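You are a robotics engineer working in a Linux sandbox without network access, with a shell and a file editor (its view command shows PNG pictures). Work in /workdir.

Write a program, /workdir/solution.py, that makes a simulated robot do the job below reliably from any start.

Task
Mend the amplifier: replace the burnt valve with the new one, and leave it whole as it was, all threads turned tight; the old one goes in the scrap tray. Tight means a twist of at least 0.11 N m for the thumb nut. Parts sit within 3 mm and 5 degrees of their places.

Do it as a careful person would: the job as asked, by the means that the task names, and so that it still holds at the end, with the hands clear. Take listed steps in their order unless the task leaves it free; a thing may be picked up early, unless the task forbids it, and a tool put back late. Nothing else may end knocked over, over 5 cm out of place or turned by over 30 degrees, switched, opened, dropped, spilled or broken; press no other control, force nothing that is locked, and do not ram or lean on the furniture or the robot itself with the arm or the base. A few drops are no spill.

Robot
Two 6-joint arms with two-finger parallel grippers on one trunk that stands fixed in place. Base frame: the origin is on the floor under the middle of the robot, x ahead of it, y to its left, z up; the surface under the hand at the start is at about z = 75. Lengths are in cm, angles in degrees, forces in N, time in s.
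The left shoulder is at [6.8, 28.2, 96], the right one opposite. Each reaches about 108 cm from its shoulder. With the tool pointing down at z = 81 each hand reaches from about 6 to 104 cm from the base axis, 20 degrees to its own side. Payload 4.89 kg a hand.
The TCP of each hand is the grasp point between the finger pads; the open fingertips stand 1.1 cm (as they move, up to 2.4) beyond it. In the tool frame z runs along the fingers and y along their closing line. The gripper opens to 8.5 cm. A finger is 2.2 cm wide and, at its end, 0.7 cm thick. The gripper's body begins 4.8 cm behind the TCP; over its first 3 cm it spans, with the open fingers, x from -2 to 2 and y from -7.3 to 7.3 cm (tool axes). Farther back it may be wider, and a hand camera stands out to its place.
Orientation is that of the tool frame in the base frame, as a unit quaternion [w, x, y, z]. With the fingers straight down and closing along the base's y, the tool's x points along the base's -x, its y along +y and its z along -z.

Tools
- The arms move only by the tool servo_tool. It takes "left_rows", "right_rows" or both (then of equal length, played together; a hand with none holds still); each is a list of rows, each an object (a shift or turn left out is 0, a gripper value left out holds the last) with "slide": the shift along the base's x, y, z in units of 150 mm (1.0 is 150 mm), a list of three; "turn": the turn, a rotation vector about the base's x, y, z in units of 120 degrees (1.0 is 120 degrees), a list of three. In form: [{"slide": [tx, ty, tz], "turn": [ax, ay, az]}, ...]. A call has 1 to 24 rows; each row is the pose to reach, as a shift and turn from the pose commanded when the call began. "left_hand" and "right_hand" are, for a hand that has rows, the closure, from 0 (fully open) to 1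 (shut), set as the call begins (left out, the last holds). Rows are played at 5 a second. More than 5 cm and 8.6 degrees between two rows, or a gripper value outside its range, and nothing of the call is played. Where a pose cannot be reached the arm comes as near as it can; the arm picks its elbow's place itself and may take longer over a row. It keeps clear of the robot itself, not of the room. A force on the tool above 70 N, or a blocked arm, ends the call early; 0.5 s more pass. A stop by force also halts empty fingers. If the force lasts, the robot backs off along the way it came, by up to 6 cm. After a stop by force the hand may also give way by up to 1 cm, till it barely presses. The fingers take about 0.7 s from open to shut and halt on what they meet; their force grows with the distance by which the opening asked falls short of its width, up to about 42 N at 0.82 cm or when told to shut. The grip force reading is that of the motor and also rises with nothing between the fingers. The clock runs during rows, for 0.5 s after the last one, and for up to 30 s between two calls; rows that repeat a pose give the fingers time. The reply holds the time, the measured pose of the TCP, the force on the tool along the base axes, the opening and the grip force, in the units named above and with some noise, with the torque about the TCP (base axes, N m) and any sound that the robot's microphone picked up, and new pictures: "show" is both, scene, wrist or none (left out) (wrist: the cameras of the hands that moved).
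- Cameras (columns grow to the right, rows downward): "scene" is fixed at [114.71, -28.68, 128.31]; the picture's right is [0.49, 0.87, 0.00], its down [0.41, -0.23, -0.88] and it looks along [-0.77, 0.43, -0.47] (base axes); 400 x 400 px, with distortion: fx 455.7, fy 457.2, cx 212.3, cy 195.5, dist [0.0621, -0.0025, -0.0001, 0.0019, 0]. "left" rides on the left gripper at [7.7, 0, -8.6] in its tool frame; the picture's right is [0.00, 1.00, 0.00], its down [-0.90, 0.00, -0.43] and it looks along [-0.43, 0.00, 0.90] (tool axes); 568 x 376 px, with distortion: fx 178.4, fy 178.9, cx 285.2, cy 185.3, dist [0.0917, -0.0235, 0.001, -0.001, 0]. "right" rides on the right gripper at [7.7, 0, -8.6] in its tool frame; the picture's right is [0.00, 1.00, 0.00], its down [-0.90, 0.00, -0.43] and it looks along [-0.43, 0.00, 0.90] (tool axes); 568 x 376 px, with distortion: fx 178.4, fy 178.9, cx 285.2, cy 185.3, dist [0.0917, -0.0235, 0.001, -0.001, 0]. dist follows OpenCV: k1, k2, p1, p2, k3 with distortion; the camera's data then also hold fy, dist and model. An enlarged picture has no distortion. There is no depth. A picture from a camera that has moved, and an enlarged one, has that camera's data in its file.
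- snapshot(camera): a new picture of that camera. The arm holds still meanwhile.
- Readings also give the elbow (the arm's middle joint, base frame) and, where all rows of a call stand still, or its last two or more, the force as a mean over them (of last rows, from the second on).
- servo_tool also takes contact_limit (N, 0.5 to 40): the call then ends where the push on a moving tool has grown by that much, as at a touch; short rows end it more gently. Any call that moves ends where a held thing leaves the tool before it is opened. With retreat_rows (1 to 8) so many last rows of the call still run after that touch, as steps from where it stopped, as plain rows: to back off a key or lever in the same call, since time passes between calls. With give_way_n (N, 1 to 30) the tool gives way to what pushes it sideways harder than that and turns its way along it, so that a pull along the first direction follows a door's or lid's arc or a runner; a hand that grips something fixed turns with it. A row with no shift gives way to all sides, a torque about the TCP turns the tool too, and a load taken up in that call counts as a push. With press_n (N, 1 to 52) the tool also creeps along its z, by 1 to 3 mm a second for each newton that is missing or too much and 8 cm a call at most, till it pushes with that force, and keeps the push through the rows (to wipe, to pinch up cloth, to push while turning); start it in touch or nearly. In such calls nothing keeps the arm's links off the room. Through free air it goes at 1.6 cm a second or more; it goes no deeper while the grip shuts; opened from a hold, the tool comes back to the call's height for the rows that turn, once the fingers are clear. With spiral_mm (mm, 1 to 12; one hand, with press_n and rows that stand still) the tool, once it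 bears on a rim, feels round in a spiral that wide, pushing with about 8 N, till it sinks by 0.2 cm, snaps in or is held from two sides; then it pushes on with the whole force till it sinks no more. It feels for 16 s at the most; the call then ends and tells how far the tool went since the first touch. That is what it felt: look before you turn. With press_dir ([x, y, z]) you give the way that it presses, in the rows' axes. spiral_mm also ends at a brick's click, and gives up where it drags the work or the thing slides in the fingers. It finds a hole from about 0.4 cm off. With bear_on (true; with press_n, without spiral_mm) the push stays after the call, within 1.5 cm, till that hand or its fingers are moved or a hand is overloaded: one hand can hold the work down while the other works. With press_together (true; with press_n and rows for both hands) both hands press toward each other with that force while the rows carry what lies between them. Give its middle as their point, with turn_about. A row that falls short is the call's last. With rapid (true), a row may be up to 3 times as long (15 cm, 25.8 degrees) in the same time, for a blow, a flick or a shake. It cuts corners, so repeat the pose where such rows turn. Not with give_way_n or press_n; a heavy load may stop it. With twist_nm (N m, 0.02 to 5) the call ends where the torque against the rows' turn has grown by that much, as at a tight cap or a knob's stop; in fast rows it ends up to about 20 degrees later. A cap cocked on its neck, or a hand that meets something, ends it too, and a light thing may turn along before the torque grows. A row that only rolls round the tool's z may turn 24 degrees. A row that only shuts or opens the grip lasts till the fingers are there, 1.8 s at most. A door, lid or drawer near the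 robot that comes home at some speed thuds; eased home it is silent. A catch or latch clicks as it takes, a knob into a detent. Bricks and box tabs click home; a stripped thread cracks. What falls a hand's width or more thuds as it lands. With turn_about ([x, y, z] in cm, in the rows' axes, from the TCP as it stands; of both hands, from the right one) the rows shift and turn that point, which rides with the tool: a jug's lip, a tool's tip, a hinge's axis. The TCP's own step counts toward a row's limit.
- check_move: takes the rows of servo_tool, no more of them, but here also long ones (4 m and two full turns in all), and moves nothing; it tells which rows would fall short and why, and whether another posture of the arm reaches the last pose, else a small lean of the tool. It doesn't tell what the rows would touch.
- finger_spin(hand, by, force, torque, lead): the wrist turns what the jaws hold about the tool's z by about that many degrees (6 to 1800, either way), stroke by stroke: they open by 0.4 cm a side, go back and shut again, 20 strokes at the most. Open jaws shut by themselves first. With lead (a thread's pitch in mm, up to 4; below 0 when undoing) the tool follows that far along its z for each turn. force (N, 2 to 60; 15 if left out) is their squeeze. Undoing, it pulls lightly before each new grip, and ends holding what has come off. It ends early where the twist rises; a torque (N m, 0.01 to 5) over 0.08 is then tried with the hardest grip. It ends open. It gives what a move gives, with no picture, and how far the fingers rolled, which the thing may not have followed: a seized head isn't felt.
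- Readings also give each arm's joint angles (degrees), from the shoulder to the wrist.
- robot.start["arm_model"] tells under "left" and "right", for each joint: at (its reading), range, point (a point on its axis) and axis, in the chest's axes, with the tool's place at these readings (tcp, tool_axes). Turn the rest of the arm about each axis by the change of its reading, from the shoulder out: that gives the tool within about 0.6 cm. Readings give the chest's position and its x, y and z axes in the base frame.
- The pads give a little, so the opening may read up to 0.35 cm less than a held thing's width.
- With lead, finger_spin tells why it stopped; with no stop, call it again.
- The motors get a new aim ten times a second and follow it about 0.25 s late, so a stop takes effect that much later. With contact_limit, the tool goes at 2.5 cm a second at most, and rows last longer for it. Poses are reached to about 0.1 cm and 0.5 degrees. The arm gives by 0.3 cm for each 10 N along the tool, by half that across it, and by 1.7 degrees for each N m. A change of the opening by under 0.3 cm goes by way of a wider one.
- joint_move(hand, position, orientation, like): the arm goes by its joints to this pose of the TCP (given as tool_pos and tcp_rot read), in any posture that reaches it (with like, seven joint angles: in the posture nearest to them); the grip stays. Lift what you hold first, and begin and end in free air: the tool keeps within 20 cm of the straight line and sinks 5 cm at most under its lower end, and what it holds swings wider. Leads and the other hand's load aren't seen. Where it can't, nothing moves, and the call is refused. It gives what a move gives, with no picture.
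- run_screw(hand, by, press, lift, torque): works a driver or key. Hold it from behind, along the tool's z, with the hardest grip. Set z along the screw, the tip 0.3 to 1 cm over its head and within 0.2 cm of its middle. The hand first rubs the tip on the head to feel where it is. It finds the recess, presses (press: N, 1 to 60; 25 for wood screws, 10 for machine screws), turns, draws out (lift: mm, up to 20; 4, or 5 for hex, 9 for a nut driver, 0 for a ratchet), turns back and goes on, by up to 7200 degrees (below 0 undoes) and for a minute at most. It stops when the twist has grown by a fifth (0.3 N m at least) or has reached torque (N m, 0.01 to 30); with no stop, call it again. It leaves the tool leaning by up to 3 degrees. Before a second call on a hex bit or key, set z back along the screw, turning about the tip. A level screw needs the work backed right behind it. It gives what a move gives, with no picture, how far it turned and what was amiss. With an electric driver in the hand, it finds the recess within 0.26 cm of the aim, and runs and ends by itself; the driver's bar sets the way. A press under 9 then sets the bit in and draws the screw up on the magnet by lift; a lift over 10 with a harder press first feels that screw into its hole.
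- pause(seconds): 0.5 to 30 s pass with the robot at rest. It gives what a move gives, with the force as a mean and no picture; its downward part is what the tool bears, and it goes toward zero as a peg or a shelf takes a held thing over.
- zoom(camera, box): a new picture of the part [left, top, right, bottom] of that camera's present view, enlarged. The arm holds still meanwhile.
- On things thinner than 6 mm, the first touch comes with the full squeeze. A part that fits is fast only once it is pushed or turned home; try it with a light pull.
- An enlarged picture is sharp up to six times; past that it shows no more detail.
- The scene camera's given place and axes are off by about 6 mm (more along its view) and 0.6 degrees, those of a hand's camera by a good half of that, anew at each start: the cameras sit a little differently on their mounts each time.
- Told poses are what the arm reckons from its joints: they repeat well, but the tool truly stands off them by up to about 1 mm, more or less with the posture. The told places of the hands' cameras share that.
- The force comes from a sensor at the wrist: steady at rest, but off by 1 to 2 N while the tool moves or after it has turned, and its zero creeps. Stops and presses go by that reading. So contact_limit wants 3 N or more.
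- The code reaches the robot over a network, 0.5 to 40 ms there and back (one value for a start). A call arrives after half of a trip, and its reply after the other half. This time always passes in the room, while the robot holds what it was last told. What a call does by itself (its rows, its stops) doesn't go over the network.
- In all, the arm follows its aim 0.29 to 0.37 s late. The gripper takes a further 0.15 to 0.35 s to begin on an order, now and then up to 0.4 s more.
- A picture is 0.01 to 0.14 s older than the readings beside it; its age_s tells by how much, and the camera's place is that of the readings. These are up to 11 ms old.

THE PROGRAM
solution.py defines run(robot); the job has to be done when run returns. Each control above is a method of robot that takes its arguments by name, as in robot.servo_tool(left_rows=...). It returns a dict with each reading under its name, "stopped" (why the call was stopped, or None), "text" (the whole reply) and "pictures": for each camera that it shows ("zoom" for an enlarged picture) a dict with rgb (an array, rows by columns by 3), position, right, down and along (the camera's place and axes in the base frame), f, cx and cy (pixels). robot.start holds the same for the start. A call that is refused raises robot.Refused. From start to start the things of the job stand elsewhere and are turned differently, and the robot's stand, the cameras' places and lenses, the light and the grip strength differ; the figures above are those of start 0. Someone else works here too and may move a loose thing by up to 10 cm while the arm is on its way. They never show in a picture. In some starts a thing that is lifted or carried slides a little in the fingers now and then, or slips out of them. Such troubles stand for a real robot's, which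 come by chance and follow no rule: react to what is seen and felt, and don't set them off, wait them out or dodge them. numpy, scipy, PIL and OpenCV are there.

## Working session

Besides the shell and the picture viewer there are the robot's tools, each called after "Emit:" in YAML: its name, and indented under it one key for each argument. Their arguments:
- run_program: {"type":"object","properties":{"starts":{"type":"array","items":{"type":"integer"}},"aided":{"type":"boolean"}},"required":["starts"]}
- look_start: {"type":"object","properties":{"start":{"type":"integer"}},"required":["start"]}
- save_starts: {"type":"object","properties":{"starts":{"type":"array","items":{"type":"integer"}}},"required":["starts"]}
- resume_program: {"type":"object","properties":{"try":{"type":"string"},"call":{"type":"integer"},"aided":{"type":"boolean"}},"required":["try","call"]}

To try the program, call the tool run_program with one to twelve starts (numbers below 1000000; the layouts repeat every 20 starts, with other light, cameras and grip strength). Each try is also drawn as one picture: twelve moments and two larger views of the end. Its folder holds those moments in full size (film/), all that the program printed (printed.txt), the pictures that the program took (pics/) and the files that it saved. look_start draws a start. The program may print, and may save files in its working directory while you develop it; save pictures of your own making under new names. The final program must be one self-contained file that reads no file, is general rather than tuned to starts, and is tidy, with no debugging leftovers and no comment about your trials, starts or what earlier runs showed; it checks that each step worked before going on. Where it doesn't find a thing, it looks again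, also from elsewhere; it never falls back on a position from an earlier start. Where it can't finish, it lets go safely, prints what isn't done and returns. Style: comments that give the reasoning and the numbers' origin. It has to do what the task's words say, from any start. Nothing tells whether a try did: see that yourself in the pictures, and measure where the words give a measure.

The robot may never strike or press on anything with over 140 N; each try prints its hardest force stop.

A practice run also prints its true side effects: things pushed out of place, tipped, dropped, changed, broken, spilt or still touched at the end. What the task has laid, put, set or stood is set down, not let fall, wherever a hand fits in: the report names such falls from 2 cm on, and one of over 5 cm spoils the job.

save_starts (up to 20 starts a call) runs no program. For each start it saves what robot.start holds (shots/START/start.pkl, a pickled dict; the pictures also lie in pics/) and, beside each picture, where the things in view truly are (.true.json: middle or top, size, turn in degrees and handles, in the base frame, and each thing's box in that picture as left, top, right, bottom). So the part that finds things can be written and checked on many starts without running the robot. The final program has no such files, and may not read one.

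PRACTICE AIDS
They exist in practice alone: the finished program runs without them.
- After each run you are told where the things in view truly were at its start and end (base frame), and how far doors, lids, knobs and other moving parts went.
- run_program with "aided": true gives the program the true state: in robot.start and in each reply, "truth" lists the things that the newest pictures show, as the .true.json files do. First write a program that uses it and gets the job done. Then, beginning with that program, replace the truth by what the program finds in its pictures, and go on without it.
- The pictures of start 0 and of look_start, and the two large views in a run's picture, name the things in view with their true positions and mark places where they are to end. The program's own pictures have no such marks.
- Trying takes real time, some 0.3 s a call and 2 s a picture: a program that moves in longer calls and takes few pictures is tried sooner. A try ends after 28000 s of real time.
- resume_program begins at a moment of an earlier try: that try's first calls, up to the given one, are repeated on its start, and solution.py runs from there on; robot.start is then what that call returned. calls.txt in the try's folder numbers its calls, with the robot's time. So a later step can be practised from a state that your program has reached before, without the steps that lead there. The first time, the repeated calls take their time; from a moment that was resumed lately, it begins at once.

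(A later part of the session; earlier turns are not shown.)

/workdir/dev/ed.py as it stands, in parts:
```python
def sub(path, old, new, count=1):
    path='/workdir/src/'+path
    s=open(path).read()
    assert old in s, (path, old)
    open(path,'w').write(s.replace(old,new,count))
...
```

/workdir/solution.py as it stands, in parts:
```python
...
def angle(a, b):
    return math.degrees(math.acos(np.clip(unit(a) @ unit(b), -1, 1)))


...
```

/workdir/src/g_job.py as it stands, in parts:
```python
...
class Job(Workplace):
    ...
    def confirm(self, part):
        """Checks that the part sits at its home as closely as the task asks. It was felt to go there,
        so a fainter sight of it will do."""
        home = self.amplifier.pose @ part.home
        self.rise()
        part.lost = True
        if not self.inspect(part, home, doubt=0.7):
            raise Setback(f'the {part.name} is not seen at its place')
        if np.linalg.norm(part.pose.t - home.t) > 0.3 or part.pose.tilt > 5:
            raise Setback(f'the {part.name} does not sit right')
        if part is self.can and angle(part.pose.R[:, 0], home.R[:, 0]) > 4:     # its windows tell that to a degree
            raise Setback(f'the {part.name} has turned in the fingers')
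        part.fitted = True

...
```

```bash
cd /workdir && PYTHONPATH=dev:$PYTHONPATH python - <<'E'
from ed import *
sub('g_job.py',"""        if part is self.can and angle(part.pose.R[:, 0], home.R[:, 0]) > 4:     # its windows tell that to a degree
""","""        # The windows show the can's turn within about 1 degree, which leaves 4 of the task's 5.
        if part is self.can and angle(part.pose.R[:, 0], home.R[:, 0]) > 4:
""")
E
./mk.sh final; awk 'length>120' solution.py; diff dev/solution_038.py solution.py; rm -rf dev/src_041; cp -r src dev/src_041; cp solution.py dev/solution_041.py
```

```text
1539 solution.py
192a193,196
> # Only its four windows tell how the can is turned about its axis.
> WINDOW = np.array([(1.37, -0.44, 1.9), (1.37, 0.44, 1.9), (1.37, 0.44, 5.7), (1.37, -0.44, 5.7)])
> WINDOWS = Shape(*(edge(R @ a, R @ b, R @ X, R @ X, 0.15, crease=True) for R in turn(np.outer((0, 90, 180, 270), Z))
>                   for a, b in zip(WINDOW, np.roll(WINDOW, 1, axis=0))))
992a997,998
>         if thing is self.can and not fallen(pose):
>             pose = search(views, WINDOWS, turned(thing, pose, [pose.R[:, 2]], 45, 1), np.zeros((1, 3)), 0.03)
1097,1099c1103,1105
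<     def usual(self, part, pose, hand):
<         """The usual grip shuts from front to back, so that the fingers pass between the power valves.
<         A nut that is to be screwed on needs most of the wrist's range for its first turn."""
---
>     def unusual(self, part, pose, hand):
>         """How far the hand is turned from the usual grip. That shuts from front to back, so that the fingers
>         pass between the power valves; but a nut's first turn on its stud needs most of the wrist's range."""
1101,1102c1107,1108
<             return self.arm.posture(hand)[1] > 140
<         return angle(hand.R[:, 0], self.arm.sign * pose.R[:, 1]) < 7
---
>             return max(0, 140 - self.arm.posture(hand)[1])
>         return max(0, angle(hand.R[:, 0], self.arm.sign * pose.R[:, 1]) - 7)
1132c1138
<                     habit = 0.3 * (not self.usual(part, pose, hand)) + abs(self.arm.posture(hand)[1]) / 1000
---
>                     habit = 0.3 * (self.unusual(part, pose, hand) > 0) + abs(self.arm.posture(hand)[1]) / 1000
1320c1326,1327
<         """The hand's pose with the part at its home, turned as it was; before it is taken, in the usual grip."""
---
>         """The hand's pose with the part at its home, in one of the turns in which that looks as it did.
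>         Before the part is taken, the usual grip is supposed."""
1323,1324c1330,1332
<         hands = [home @ Pose(R=turn(yaw * Z)) @ held.inverse() for yaw in range(0, 360, 15 if part.round else 360)]
<         return self.best(part, [(10 * (not self.usual(part, home, hand)), hand) for hand in hands])
---
>         yaws = range(0, 360, {self.guard: 360, self.can: 90}.get(part, 15))
>         hands = [home @ Pose(R=turn(yaw * Z)) @ held.inverse() for yaw in yaws]
>         return self.best(part, [(self.unusual(part, home, hand), hand) for hand in hands])
1338c1346
<         """A part that lies on the amplifier may hide the place where it has to go."""
---
>         """A guard or nut that lies on the amplifier may hide the studs."""
1347d1354
<         self.pick_off(part)
1376a1384,1386
>         # The windows show the can's turn within about 1 degree, which leaves 4 of the task's 5.
>         if part is self.can and angle(part.pose.R[:, 0], home.R[:, 0]) > 4:
>             raise Setback(f'the {part.name} has turned in the fingers')
1461a1472
>         self.pick_off(nut)
```

Emit:
run_program:
  starts: [300,301,302,303,304,305,306,307,308,309,310,311]

```text
start 300: the program ran to its end; ended at 1449 s after 452 calls; force stops 0; side effects: none; picture: runs/041_start300/film.png
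truly, at the start (base frame, cm): valve guard middle [61.0, 13.0, 87.2], turned -90.0 degrees; new valve middle [58.7, 28.4, 77.8], turned -166.0 degrees; power valve middle [61.0, 17.4, 83.1], turned -90.0 degrees; power valve middle [61.0, 8.6, 83.1], turned -90.0 degrees; screening can middle [61.0, 13.0, 82.7], turned -90.0 degrees; thumb nut middle [61.0, 21.5, 88.7], turned -90.0 degrees; thumb nut middle [61.0, 4.5, 88.7], turned -90.0 degrees; burnt valve middle [61.0, 13.0, 82.2], turned -90.0 degrees; scrap top [65.0, -7.0, 75.4], turned -90.0 degrees; scrap tray middle [65.0, -7.0, 76.4], turned -90.0 degrees; guitar pick middle [76.9, -6.9, 75.1], turned -90.0 degrees; valve holder middle [65.0, 30.0, 76.2], turned -90.0 degrees; amplifier middle [64.0, 13.0, 81.9], turned -90.0 degrees
truly, at the end (base frame, cm): valve guard middle [61.0, 13.0, 87.2], turned -90.0 degrees; new valve middle [61.0, 13.0, 82.1], turned -168.0 degrees; power valve middle [61.0, 17.4, 83.1], turned -90.0 degrees; power valve middle [61.0, 8.6, 83.1], turned -90.0 degrees; screening can middle [61.0, 13.0, 82.7], turned -89.0 degrees; thumb nut middle [61.0, 21.5, 88.7], turned -99.0 degrees; thumb nut middle [61.0, 4.5, 88.7], turned -72.0 degrees; burnt valve middle [64.7, -7.1, 76.5], turned 105.0 degrees; scrap top [65.0, -7.0, 75.4], turned -90.0 degrees; valve holder middle [65.0, 30.0, 76.2], turned -90.0 degrees
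truly, parts that move: charger switch turns from -12 (shut) to 12 (open) degrees: -12 at the start, -12 to -12 on the way, -12 at the end; second spring contact slides from 0 (shut) to 4 (open) mm: -0 at the start, -0 to -0 on the way, -0 at the end; first spring contact slides from 0 (shut) to 4 (open) mm: -0 at the start, -0 to -0 on the way, -0 at the end; copy button slides from 0 (shut) to 2 (open) mm: -0 at the start, -0 to -0 on the way, -0 at the end; dock switch turns from -12 (shut) to 12 (open) degrees: -12 at the start, -12 to -12 on the way, -12 at the end
The left nut has borne a twist of 0.21 N m.
The right nut has borne a twist of 0.22 N m.
The amplifier is mended.

start 301: the program ran to its end; ended at 1441 s after 428 calls; force stops 0; side effects: none; picture: runs/041_start301/film.png
truly, at the start (base frame, cm): valve guard middle [66.0, 8.0, 87.2], turned -90.0 degrees; new valve middle [64.0, 32.0, 77.8], turned -64.0 degrees; power valve middle [66.0, 12.4, 83.1], turned -90.0 degrees; power valve middle [66.0, 3.6, 83.1], turned -90.0 degrees; screening can middle [66.0, 8.0, 82.7], turned -90.0 degrees; thumb nut middle [66.0, 16.5, 88.7], turned -90.0 degrees; thumb nut middle [66.0, -0.5, 88.7], turned -90.0 degrees; burnt valve middle [66.0, 8.0, 82.2], turned -90.0 degrees; scrap top [70.0, -12.0, 75.4], turned -90.0 degrees; scrap tray middle [70.0, -12.0, 76.4], turned -90.0 degrees; valve holder middle [70.0, 25.0, 76.2], turned -90.0 degrees; guitar pick middle [81.9, -11.9, 75.1], turned -90.0 degrees; guitar pick middle [86.3, -16.5, 75.1], turned -40.0 degrees; tin lid middle [85.0, -4.0, 77.8], turned -90.0 degrees; amplifier middle [69.0, 8.0, 81.9], turned -90.0 degrees; pick tin middle [85.0, -4.0, 76.5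], turned -90.0 degrees
truly, at the end (base frame, cm): valve guard middle [65.9, 8.0, 87.2], turned -90.0 degrees; new valve middle [66.0, 8.0, 82.2], turned -79.0 degrees; power valve middle [66.0, 12.4, 83.1], turned -90.0 degrees; power valve middle [66.0, 3.6, 83.1], turned -90.0 degrees; screening can middle [66.0, 8.0, 82.7], turned -90.0 degrees; thumb nut middle [66.0, 16.5, 88.7], turned -89.0 degrees; thumb nut middle [66.0, -0.5, 88.7], turned -79.0 degrees; burnt valve middle [69.8, -11.9, 76.5], turned -75.0 degrees; scrap top [70.0, -12.0, 75.4], turned -90.0 degrees
truly, parts that move: charger switch turns from -12 (shut) to 12 (open) degrees: -12 at the start, -12 to -12 on the way, -12 at the end; second spring contact slides from 0 (shut) to 4 (open) mm: -0 at the start, -0 to -0 on the way, -0 at the end; first spring contact slides from 0 (shut) to 4 (open) mm: -0 at the start, -0 to -0 on the way, -0 at the end; copy button slides from 0 (shut) to 2 (open) mm: -0 at the start, -0 to -0 on the way, -0 at the end
The left nut has borne a twist of 0.21 N m.
The right nut has borne a twist of 0.31 N m.
The amplifier is mended.

start 302: the program ran to its end; ended at 1466 s after 450 calls; force stops 0; side effects: none; picture: runs/041_start302/film.png
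truly, at the start (base frame, cm): valve guard middle [76.0, 8.0, 87.2], turned -90.0 degrees; new valve middle [69.0, 26.0, 77.8], turned -72.0 degrees; power valve middle [76.0, 12.4, 83.1], turned -90.0 degrees; power valve middle [76.0, 3.6, 83.1], turned -90.0 degrees; screening can middle [76.0, 8.0, 82.7], turned -90.0 degrees; thumb nut middle [76.0, 16.5, 88.7], turned -90.0 degrees; thumb nut middle [76.0, -0.5, 88.7], turned -90.0 degrees; burnt valve middle [76.0, 8.0, 82.2], turned -90.0 degrees; scrap top [80.0, -12.0, 75.4], turned -90.0 degrees; valve holder middle [80.0, 25.0, 76.2], turned -90.0 degrees; amplifier middle [79.0, 8.0, 81.9], turned -90.0 degrees; scrap tray middle [80.0, -12.0, 76.4], turned -90.0 degrees
truly, at the end (base frame, cm): valve guard middle [75.9, 7.9, 87.2], turned -90.0 degrees; new valve middle [76.0, 8.0, 82.2], turned -74.0 degrees; power valve middle [76.0, 12.4, 83.1], turned -90.0 degrees; power valve middle [76.0, 3.6, 83.1], turned -90.0 degrees; screening can middle [76.0, 8.0, 82.7], turned -90.0 degrees; thumb nut middle [76.0, 16.5, 88.7], turned -70.0 degrees; thumb nut middle [76.0, -0.5, 88.7], turned -2.0 degrees; burnt valve middle [79.8, -12.0, 76.5], turned 105.0 degrees; scrap top [80.0, -12.0, 75.4], turned -90.0 degrees
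truly, parts that move: charger switch turns from -12 (shut) to 12 (open) degrees: -12 at the start, -12 to -12 on the way, -12 at the end; second spring contact slides from 0 (shut) to 4 (open) mm: -0 at the start, -0 to -0 on the way, -0 at the end; first spring contact slides from 0 (shut) to 4 (open) mm: -0 at the start, -0 to -0 on the way, -0 at the end; copy button slides from 0 (shut) to 2 (open) mm: -0 at the start, -0 to -0 on the way, -0 at the end; dock switch turns from -12 (shut) to 12 (open) degrees: -12 at the start, -12 to -12 on the way, -12 at the end
The left nut has borne a twist of 0.20 N m.
The right nut has borne a twist of 0.19 N m.
The amplifier is mended.

start 303: the program ran to its end; ended at 1548 s after 511 calls; force stops 0; side effects: none; picture: runs/041_start303/film.png
truly, at the start (base frame, cm): valve guard middle [71.0, 18.0, 87.2], turned -90.0 degrees; new valve middle [65.7, 35.2, 77.8], turned -170.0 degrees; power valve middle [71.0, 22.4, 83.1], turned -90.0 degrees; power valve middle [71.0, 13.6, 83.1], turned -90.0 degrees; screening can middle [71.0, 18.0, 82.7], turned -90.0 degrees; thumb nut middle [71.0, 26.5, 88.7], turned -90.0 degrees; thumb nut middle [71.0, 9.5, 88.7], turned -90.0 degrees; burnt valve middle [71.0, 18.0, 82.2], turned -90.0 degrees; scrap top [75.0, -2.0, 75.4], turned -90.0 degrees; scrap tray middle [75.0, -2.0, 76.4], turned -90.0 degrees; valve holder middle [75.0, 35.0, 76.2], turned -90.0 degrees; amplifier middle [74.0, 18.0, 81.9], turned -90.0 degrees
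truly, at the end (base frame, cm): valve guard middle [71.0, 18.0, 87.2], turned -90.0 degrees; new valve middle [71.0, 18.0, 82.1], turned -172.0 degrees; power valve middle [71.0, 22.4, 83.1], turned -90.0 degrees; power valve middle [71.0, 13.6, 83.1], turned -90.0 degrees; screening can middle [71.0, 18.0, 82.7], turned -91.0 degrees; thumb nut middle [71.0, 26.5, 88.7], turned -54.0 degrees; thumb nut middle [71.0, 9.5, 88.7], turned 57.0 degrees; burnt valve middle [74.7, -1.8, 76.5], turned -76.0 degrees; scrap top [75.0, -2.0, 75.4], turned -90.0 degrees
truly, parts that move: charger switch turns from -12 (shut) to 12 (open) degrees: -12 at the start, -12 to -12 on the way, -12 at the end; second spring contact slides from 0 (shut) to 4 (open) mm: -0 at the start, -0 to -0 on the way, -0 at the end; first spring contact slides from 0 (shut) to 4 (open) mm: -0 at the start, -0 to -0 on the way, -0 at the end; copy button slides from 0 (shut) to 2 (open) mm: -0 at the start, -0 to -0 on the way, -0 at the end
the can has turned in the fingers; trying again
The left nut has borne a twist of 0.21 N m.
The right nut has borne a twist of 0.24 N m.
The amplifier is mended.

start 304: the program ran to its end; ended at 1471 s after 448 calls; force stops 0; side effects: none; picture: runs/041_start304/film.png
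truly, at the start (base frame, cm): valve guard middle [61.0, 13.0, 87.2], turned -90.0 degrees; new valve middle [61.5, 40.4, 77.8], turned -11.0 degrees; power valve middle [61.0, 17.4, 83.1], turned -90.0 degrees; power valve middle [61.0, 8.6, 83.1], turned -90.0 degrees; screening can middle [61.0, 13.0, 82.7], turned -90.0 degrees; thumb nut middle [61.0, 21.5, 88.7], turned -90.0 degrees; thumb nut middle [61.0, 4.5, 88.7], turned -90.0 degrees; burnt valve middle [61.0, 13.0, 82.2], turned -90.0 degrees; scrap top [61.0, -4.2, 75.4], turned 164.0 degrees; scrap tray middle [61.0, -4.2, 76.4], turned 164.0 degrees; valve holder middle [65.0, 30.0, 76.2], turned -90.0 degrees; guitar pick middle [76.9, -6.9, 75.1], turned -90.0 degrees; tin lid middle [80.0, 1.0, 77.8], turned -90.0 degrees; guitar pick middle [81.3, -11.5, 75.1], turned -40.0 degrees; amplifier middle [64.0, 13.0, 81.9], turned -90.0 degrees; pick tin middle [80.0, 1.0, 76.5], turned -90.0 degrees
truly, at the end (base frame, cm): valve guard middle [61.0, 13.0, 87.2], turned -90.0 degrees; new valve middle [61.0, 13.0, 82.2], turned -9.0 degrees; power valve middle [61.0, 17.4, 83.1], turned -90.0 degrees; power valve middle [61.0, 8.6, 83.1], turned -90.0 degrees; screening can middle [61.0, 13.0, 82.7], turned -90.0 degrees; thumb nut middle [61.0, 21.5, 88.7], turned -67.0 degrees; thumb nut middle [61.0, 4.5, 88.7], turned -72.0 degrees; burnt valve middle [60.9, -4.4, 76.5], turned 121.0 degrees; scrap top [61.0, -4.2, 75.4], turned 164.0 degrees; valve holder middle [65.0, 30.0, 76.2], turned -90.0 degrees
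truly, parts that move: charger switch turns from -12 (shut) to 12 (open) degrees: -12 at the start, -12 to -12 on the way, -12 at the end; second spring contact slides from 0 (shut) to 4 (open) mm: -0 at the start, -0 to -0 on the way, -0 at the end; first spring contact slides from 0 (shut) to 4 (open) mm: -0 at the start, -0 to -0 on the way, -0 at the end; copy button slides from 0 (shut) to 2 (open) mm: -0 at the start, -0 to -0 on the way, -0 at the end; dock switch turns from -12 (shut) to 12 (open) degrees: -12 at the start, -12 to -12 on the way, -12 at the end
The left nut has borne a twist of 0.27 N m.
The right nut has borne a twist of 0.21 N m.
The amplifier is mended.

start 305: the program ran to its end; ended at 1718 s after 563 calls; force stops 0; side effects: none; picture: runs/041_start305/film.png
truly, at the start (base frame, cm): valve guard middle [66.0, 13.0, 87.2], turned -90.0 degrees; new valve middle [59.6, 0.6, 77.8], turned 40.0 degrees; power valve middle [66.0, 17.4, 83.1], turned -90.0 degrees; power valve middle [66.0, 8.6, 83.1], turned -90.0 degrees; screening can middle [66.0, 13.0, 82.7], turned -90.0 degrees; thumb nut middle [66.0, 21.5, 88.7], turned -90.0 degrees; thumb nut middle [66.0, 4.5, 88.7], turned -90.0 degrees; burnt valve middle [66.0, 13.0, 82.2], turned -90.0 degrees; scrap top [70.0, -7.0, 75.4], turned -90.0 degrees; valve holder middle [70.0, 30.0, 76.2], turned -90.0 degrees; drive middle [86.8, 44.0, 80.8], turned -90.0 degrees; marker middle [80.8, 34.9, 75.7], turned -86.0 degrees; drive middle [91.0, 44.0, 80.8], turned -90.0 degrees
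truly, at the end (base frame, cm): valve guard middle [66.0, 13.0, 87.2], turned -90.0 degrees; new valve middle [65.9, 13.0, 82.1], turned 38.0 degrees; power valve middle [66.0, 17.4, 83.1], turned -90.0 degrees; power valve middle [65.9, 8.6, 83.1], turned -90.0 degrees; screening can middle [65.9, 13.0, 82.7], turned -90.0 degrees; thumb nut middle [66.0, 21.5, 88.7], turned -69.0 degrees; thumb nut middle [65.9, 4.5, 88.7], turned 74.0 degrees; burnt valve middle [69.9, -7.8, 76.5], turned 106.0 degrees
truly, parts that move: charger switch turns from -12 (shut) to 12 (open) degrees: -12 at the start, -12 to -12 on the way, -12 at the end; second spring contact slides from 0 (shut) to 4 (open) mm: -0 at the start, -0 to -0 on the way, -0 at the end; first spring contact slides from 0 (shut) to 4 (open) mm: -0 at the start, -0 to -0 on the way, -0 at the end; copy button slides from 0 (shut) to 2 (open) mm: -0 at the start, -0 to -0 on the way, -0 at the end; dock switch turns from -12 (shut) to 12 (open) degrees: -12 at the start, -12 to -12 on the way, -12 at the end
the guard is not where it was; trying again
The left nut has borne a twist of 0.35 N m.
the right nut slipped out of the fingers; trying again
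The right nut has borne a twist of 0.23 N m.
The amplifier is mended.

start 306: the program ran to its end; ended at 1569 s after 499 calls; force stops 0; side effects: none; picture: runs/041_start306/film.png
truly, at the start (base frame, cm): valve guard middle [76.0, 18.0, 87.2], turned -90.0 degrees; new valve middle [84.8, 34.7, 77.8], turned -50.0 degrees; power valve middle [76.0, 22.4, 83.1], turned -90.0 degrees; power valve middle [76.0, 13.6, 83.1], turned -90.0 degrees; screening can middle [76.0, 18.0, 82.7], turned -90.0 degrees; thumb nut middle [76.0, 26.5, 88.7], turned -90.0 degrees; thumb nut middle [76.0, 9.5, 88.7], turned -90.0 degrees; burnt valve middle [76.0, 18.0, 82.2], turned -90.0 degrees; scrap top [74.9, -0.4, 75.4], turned 135.0 degrees; scrap tray middle [74.9, -0.4, 76.4], turned 135.0 degrees
truly, at the end (base frame, cm): valve guard middle [76.0, 18.0, 87.2], turned -91.0 degrees; new valve middle [76.0, 18.0, 82.2], turned -140.0 degrees; power valve middle [76.0, 22.4, 83.1], turned -90.0 degrees; power valve middle [76.0, 13.6, 83.1], turned -90.0 degrees; screening can middle [76.0, 18.0, 82.7], turned -90.0 degrees; thumb nut middle [76.0, 26.5, 88.7], turned -58.0 degrees; thumb nut middle [76.0, 9.5, 88.7], turned -99.0 degrees; burnt valve middle [74.6, -0.3, 76.5], turned -90.0 degrees; scrap top [74.9, -0.4, 75.4], turned 135.0 degrees
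truly, parts that move: charger switch turns from -12 (shut) to 12 (open) degrees: -12 at the start, -12 to -12 on the way, -12 at the end; second spring contact slides from 0 (shut) to 4 (open) mm: -0 at the start, -0 to -0 on the way, -0 at the end; first spring contact slides from 0 (shut) to 4 (open) mm: -0 at the start, -0 to -0 on the way, -0 at the end; copy button slides from 0 (shut) to 2 (open) mm: -0 at the start, -0 to -0 on the way, -0 at the end; dock switch turns from -12 (shut) to 12 (open) degrees: -12 at the start, -12 to -12 on the way, -12 at the end
the can has turned in the fingers; trying again
The left nut has borne a twist of 0.24 N m.
The right nut has borne a twist of 0.20 N m.
The amplifier is mended.

start 307: the program ran to its end; ended at 1622 s after 510 calls; force stops 0; side effects: none; picture: runs/041_start307/film.png
truly, at the start (base frame, cm): valve guard middle [66.0, -2.0, 87.2], turned -90.0 degrees; new valve middle [58.4, -7.2, 77.8], turned -124.0 degrees; power valve middle [66.0, 2.4, 83.1], turned -90.0 degrees; power valve middle [66.0, -6.4, 83.1], turned -90.0 degrees; screening can middle [66.0, -2.0, 82.7], turned -90.0 degrees; thumb nut middle [66.0, 6.5, 88.7], turned -90.0 degrees; thumb nut middle [66.0, -10.5, 88.7], turned -90.0 degrees; burnt valve middle [66.0, -2.0, 82.2], turned -90.0 degrees; scrap top [70.0, -22.0, 75.4], turned -90.0 degrees; valve holder middle [70.0, 15.0, 76.2], turned -90.0 degrees; amplifier middle [69.0, -2.0, 81.9], turned -90.0 degrees; scrap tray middle [70.0, -22.0, 76.4], turned -90.0 degrees; marker middle [80.8, 19.8, 75.7], turned -86.0 degrees
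truly, at the end (base frame, cm): valve guard middle [66.0, -2.0, 87.2], turned -90.0 degrees; new valve middle [66.0, -2.0, 82.2], turned 176.0 degrees; power valve middle [66.0, 2.4, 83.1], turned -90.0 degrees; power valve middle [66.0, -6.4, 83.1], turned -90.0 degrees; screening can middle [66.0, -2.0, 82.7], turned -90.0 degrees; thumb nut middle [66.0, 6.5, 88.7], turned -52.0 degrees; thumb nut middle [66.0, -10.5, 88.7], turned -70.0 degrees; burnt valve middle [69.7, -22.1, 76.5], turned 107.0 degrees; scrap top [70.0, -22.0, 75.4], turned -90.0 degrees
truly, parts that move: charger switch turns from -12 (shut) to 12 (open) degrees: -12 at the start, -12 to -12 on the way, -12 at the end; second spring contact slides from 0 (shut) to 4 (open) mm: -0 at the start, -0 to -0 on the way, -0 at the end; first spring contact slides from 0 (shut) to 4 (open) mm: -0 at the start, -0 to -0 on the way, -0 at the end; copy button slides from 0 (shut) to 2 (open) mm: -0 at the start, -0 to -0 on the way, -0 at the end
the guard is not where it was; trying again
The left nut has borne a twist of 0.22 N m.
The right nut has borne a twist of 0.23 N m.
The amplifier is mended.

start 308: the program ran to its end; ended at 1448 s after 445 calls; force stops 0; side effects: none; picture: runs/041_start308/film.png
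truly, at the start (base frame, cm): valve guard middle [61.0, 3.0, 87.2], turned -90.0 degrees; new valve middle [58.4, 19.2, 77.8], turned -108.0 degrees; power valve middle [61.0, 7.4, 83.1], turned -90.0 degrees; power valve middle [61.0, -1.4, 83.1], turned -90.0 degrees; screening can middle [61.0, 3.0, 82.7], turned -90.0 degrees; thumb nut middle [61.0, 11.5, 88.7], turned -90.0 degrees; thumb nut middle [61.0, -5.5, 88.7], turned -90.0 degrees; burnt valve middle [61.0, 3.0, 82.2], turned -90.0 degrees; scrap top [65.0, -17.0, 75.4], turned -90.0 degrees; valve holder middle [65.0, 20.0, 76.2], turned -90.0 degrees; amplifier middle [64.0, 3.0, 81.9], turned -90.0 degrees; marker middle [75.8, 24.8, 75.7], turned -86.0 degrees; charger switch middle [80.7, 18.6, 78.0], turned to -12.0 degrees (shut -12.0, open 12.0); drive middle [81.8, 34.0, 80.8], turned -90.0 degrees; scrap tray middle [65.0, -17.0, 76.4], turned -90.0 degrees; second spring contact middle [83.5, 14.0, 77.6], slid to -0.0 (shut 0.0, open 0.4)
truly, at the end (base frame, cm): valve guard middle [61.0, 3.0, 87.2], turned -90.0 degrees; new valve middle [61.0, 3.0, 82.2], turned -106.0 degrees; power valve middle [61.0, 7.4, 83.1], turned -90.0 degrees; power valve middle [61.0, -1.4, 83.1], turned -90.0 degrees; screening can middle [61.0, 3.0, 82.7], turned -90.0 degrees; thumb nut middle [61.0, 11.5, 88.7], turned -79.0 degrees; thumb nut middle [61.0, -5.5, 88.7], turned -70.0 degrees; burnt valve middle [65.1, -18.0, 76.4], turned 106.0 degrees; scrap top [65.0, -17.0, 75.4], turned -90.0 degrees; valve holder middle [65.0, 20.0, 76.2], turned -90.0 degrees
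truly, parts that move: charger switch turns from -12 (shut) to 12 (open) degrees: -12 at the start, -12 to -12 on the way, -12 at the end; second spring contact slides from 0 (shut) to 4 (open) mm: -0 at the start, -0 to -0 on the way, -0 at the end; first spring contact slides from 0 (shut) to 4 (open) mm: -0 at the start, -0 to -0 on the way, -0 at the end; copy button slides from 0 (shut) to 2 (open) mm: -0 at the start, -0 to -0 on the way, -0 at the end; dock switch turns from -12 (shut) to 12 (open) degrees: -12 at the start, -12 to -12 on the way, -12 at the end
The left nut has borne a twist of 0.27 N m.
The right nut has borne a twist of 0.21 N m.
The amplifier is mended.

start 309: the program ran to its end; ended at 1486 s after 450 calls; force stops 0; side effects: none; picture: runs/041_start309/film.png
truly, at the start (base frame, cm): valve guard middle [66.0, -2.0, 87.2], turned -90.0 degrees; new valve middle [58.1, 8.3, 77.8], turned 4.0 degrees; power valve middle [66.0, 2.4, 83.1], turned -90.0 degrees; power valve middle [66.0, -6.4, 83.1], turned -90.0 degrees; screening can middle [66.0, -2.0, 82.7], turned -90.0 degrees; thumb nut middle [66.0, 6.5, 88.7], turned -90.0 degrees; thumb nut middle [66.0, -10.5, 88.7], turned -90.0 degrees; burnt valve middle [66.0, -2.0, 82.2], turned -90.0 degrees; scrap top [65.9, -19.4, 75.4], turned -22.0 degrees; valve holder middle [70.0, 15.0, 76.2], turned -90.0 degrees; scrap tray middle [65.9, -19.4, 76.4], turned -22.0 degrees; amplifier middle [69.0, -2.0, 81.9], turned -90.0 degrees; guitar pick middle [81.9, -21.9, 75.1], turned -90.0 degrees; marker middle [80.8, 19.8, 75.7], turned -86.0 degrees; guitar pick middle [86.3, -26.5, 75.1], turned -40.0 degrees; drive middle [86.8, 29.0, 80.8],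 turned -90.0 degrees
truly, at the end (base frame, cm): valve guard middle [65.9, -2.0, 87.2], turned -90.0 degrees; new valve middle [66.0, -2.0, 82.1], turned 3.0 degrees; power valve middle [66.0, 2.4, 83.1], turned -90.0 degrees; power valve middle [66.0, -6.4, 83.1], turned -90.0 degrees; screening can middle [66.0, -2.0, 82.7], turned -89.0 degrees; thumb nut middle [66.0, 6.5, 88.7], turned -56.0 degrees; thumb nut middle [66.0, -10.5, 88.7], turned -116.0 degrees; burnt valve middle [65.1, -19.0, 76.4], turned -46.0 degrees; scrap top [65.9, -19.4, 75.4], turned -22.0 degrees
truly, parts that move: charger switch turns from -12 (shut) to 12 (open) degrees: -12 at the start, -12 to -12 on the way, -12 at the end; second spring contact slides from 0 (shut) to 4 (open) mm: -0 at the start, -0 to -0 on the way, -0 at the end; first spring contact slides from 0 (shut) to 4 (open) mm: -0 at the start, -0 to -0 on the way, -0 at the end; copy button slides from 0 (shut) to 2 (open) mm: -0 at the start, -0 to -0 on the way, -0 at the end
The left nut has borne a twist of 0.23 N m.
The right nut has borne a twist of 0.23 N m.
The amplifier is mended.

start 310: the program ran to its end; ended at 1465 s after 435 calls; force stops 0; side effects: none; picture: runs/041_start310/film.png
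truly, at the start (base frame, cm): valve guard middle [71.0, 13.0, 87.2], turned -90.0 degrees; new valve middle [72.2, 36.6, 77.8], turned -133.0 degrees; power valve middle [71.0, 17.4, 83.1], turned -90.0 degrees; power valve middle [71.0, 8.6, 83.1], turned -90.0 degrees; screening can middle [71.0, 13.0, 82.7], turned -90.0 degrees; thumb nut middle [71.0, 21.5, 88.7], turned -90.0 degrees; thumb nut middle [71.0, 4.5, 88.7], turned -90.0 degrees; burnt valve middle [71.0, 13.0, 82.2], turned -90.0 degrees; scrap top [69.2, -4.3, 75.4], turned -17.0 degrees; valve holder middle [75.0, 30.0, 76.2], turned -90.0 degrees; scrap tray middle [69.2, -4.3, 76.4], turned -17.0 degrees; drive middle [91.8, 44.0, 80.8], turned -90.0 degrees; marker middle [85.8, 34.8, 75.7], turned -86.0 degrees
truly, at the end (base frame, cm): valve guard middle [71.0, 13.0, 87.2], turned -90.0 degrees; new valve middle [71.0, 13.0, 82.2], turned -133.0 degrees; power valve middle [71.0, 17.4, 83.1], turned -90.0 degrees; power valve middle [71.0, 8.6, 83.1], turned -90.0 degrees; screening can middle [71.0, 13.0, 82.7], turned -90.0 degrees; thumb nut middle [71.0, 21.5, 88.7], turned -54.0 degrees; thumb nut middle [71.0, 4.5, 88.7], turned -59.0 degrees; burnt valve middle [69.2, -4.1, 76.5], turned -75.0 degrees; scrap top [69.2, -4.3, 75.4], turned -17.0 degrees
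truly, parts that move: second spring contact slides from 0 (shut) to 4 (open) mm: -0 at the start, -0 to -0 on the way, -0 at the end; charger switch turns from -12 (shut) to 12 (open) degrees: -12 at the start, -12 to -12 on the way, -12 at the end; first spring contact slides from 0 (shut) to 4 (open) mm: -0 at the start, -0 to -0 on the way, -0 at the end; copy button slides from 0 (shut) to 2 (open) mm: -0 at the start, -0 to -0 on the way, -0 at the end; dock switch turns from -12 (shut) to 12 (open) degrees: -12 at the start, -12 to -12 on the way, -12 at the end
The left nut has borne a twist of 0.21 N m.
The right nut has borne a twist of 0.20 N m.
The amplifier is mended.

start 311: the program ran to its end; ended at 1501 s after 459 calls; force stops 0; side effects: none; picture: runs/041_start311/film.png
truly, at the start (base frame, cm): valve guard middle [76.0, 13.0, 87.2], turned -90.0 degrees; new valve middle [66.9, 21.4, 77.8], turned 157.0 degrees; power valve middle [76.0, 17.4, 83.1], turned -90.0 degrees; power valve middle [76.0, 8.6, 83.1], turned -90.0 degrees; screening can middle [76.0, 13.0, 82.7], turned -90.0 degrees; thumb nut middle [76.0, 21.5, 88.7], turned -90.0 degrees; thumb nut middle [76.0, 4.5, 88.7], turned -90.0 degrees; burnt valve middle [76.0, 13.0, 82.2], turned -90.0 degrees; scrap top [75.2, -5.0, 75.4], turned -19.0 degrees; scrap tray middle [75.2, -5.0, 76.4], turned -19.0 degrees; valve holder middle [80.0, 30.0, 76.2], turned -90.0 degrees; amplifier middle [79.0, 13.0, 81.9], turned -90.0 degrees
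truly, at the end (base frame, cm): valve guard middle [76.1, 13.1, 87.2], turned -90.0 degrees; new valve middle [76.0, 13.0, 82.2], turned 156.0 degrees; power valve middle [76.0, 17.4, 83.1], turned -90.0 degrees; power valve middle [76.0, 8.6, 83.1], turned -90.0 degrees; screening can middle [76.0, 13.0, 82.7], turned -90.0 degrees; thumb nut middle [76.0, 21.5, 88.7], turned -60.0 degrees; thumb nut middle [76.0, 4.5, 88.7], turned -93.0 degrees; burnt valve middle [75.1, -5.4, 76.5], turned 91.0 degrees; scrap top [75.2, -5.0, 75.4], turned -19.0 degrees
truly, parts that move: charger switch turns from -12 (shut) to 12 (open) degrees: -12 at the start, -12 to -12 on the way, -12 at the end; second spring contact slides from 0 (shut) to 4 (open) mm: -0 at the start, -0 to -0 on the way, -0 at the end; first spring contact slides from 0 (shut) to 4 (open) mm: -0 at the start, -0 to -0 on the way, -0 at the end; dock switch turns from -12 (shut) to 12 (open) degrees: -12 at the start, -12 to -12 on the way, -12 at the end
the scrap tray is not where it was; trying again
The left nut has borne a twist of 0.27 N m.
The right nut has borne a twist of 0.25 N m.
The amplifier is mended.
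```

```bash
cd /workdir && cmp solution.py dev/solution_041.py && echo same && wc -l solution.py && ls runs | tail -15
```

```text
same
1539 solution.py
040_start6
040_start7
040_start9
041_start300
041_start301
041_start302
041_start303
041_start304
041_start305
041_start306
041_start307
041_start308
041_start309
041_start310
041_start311
```

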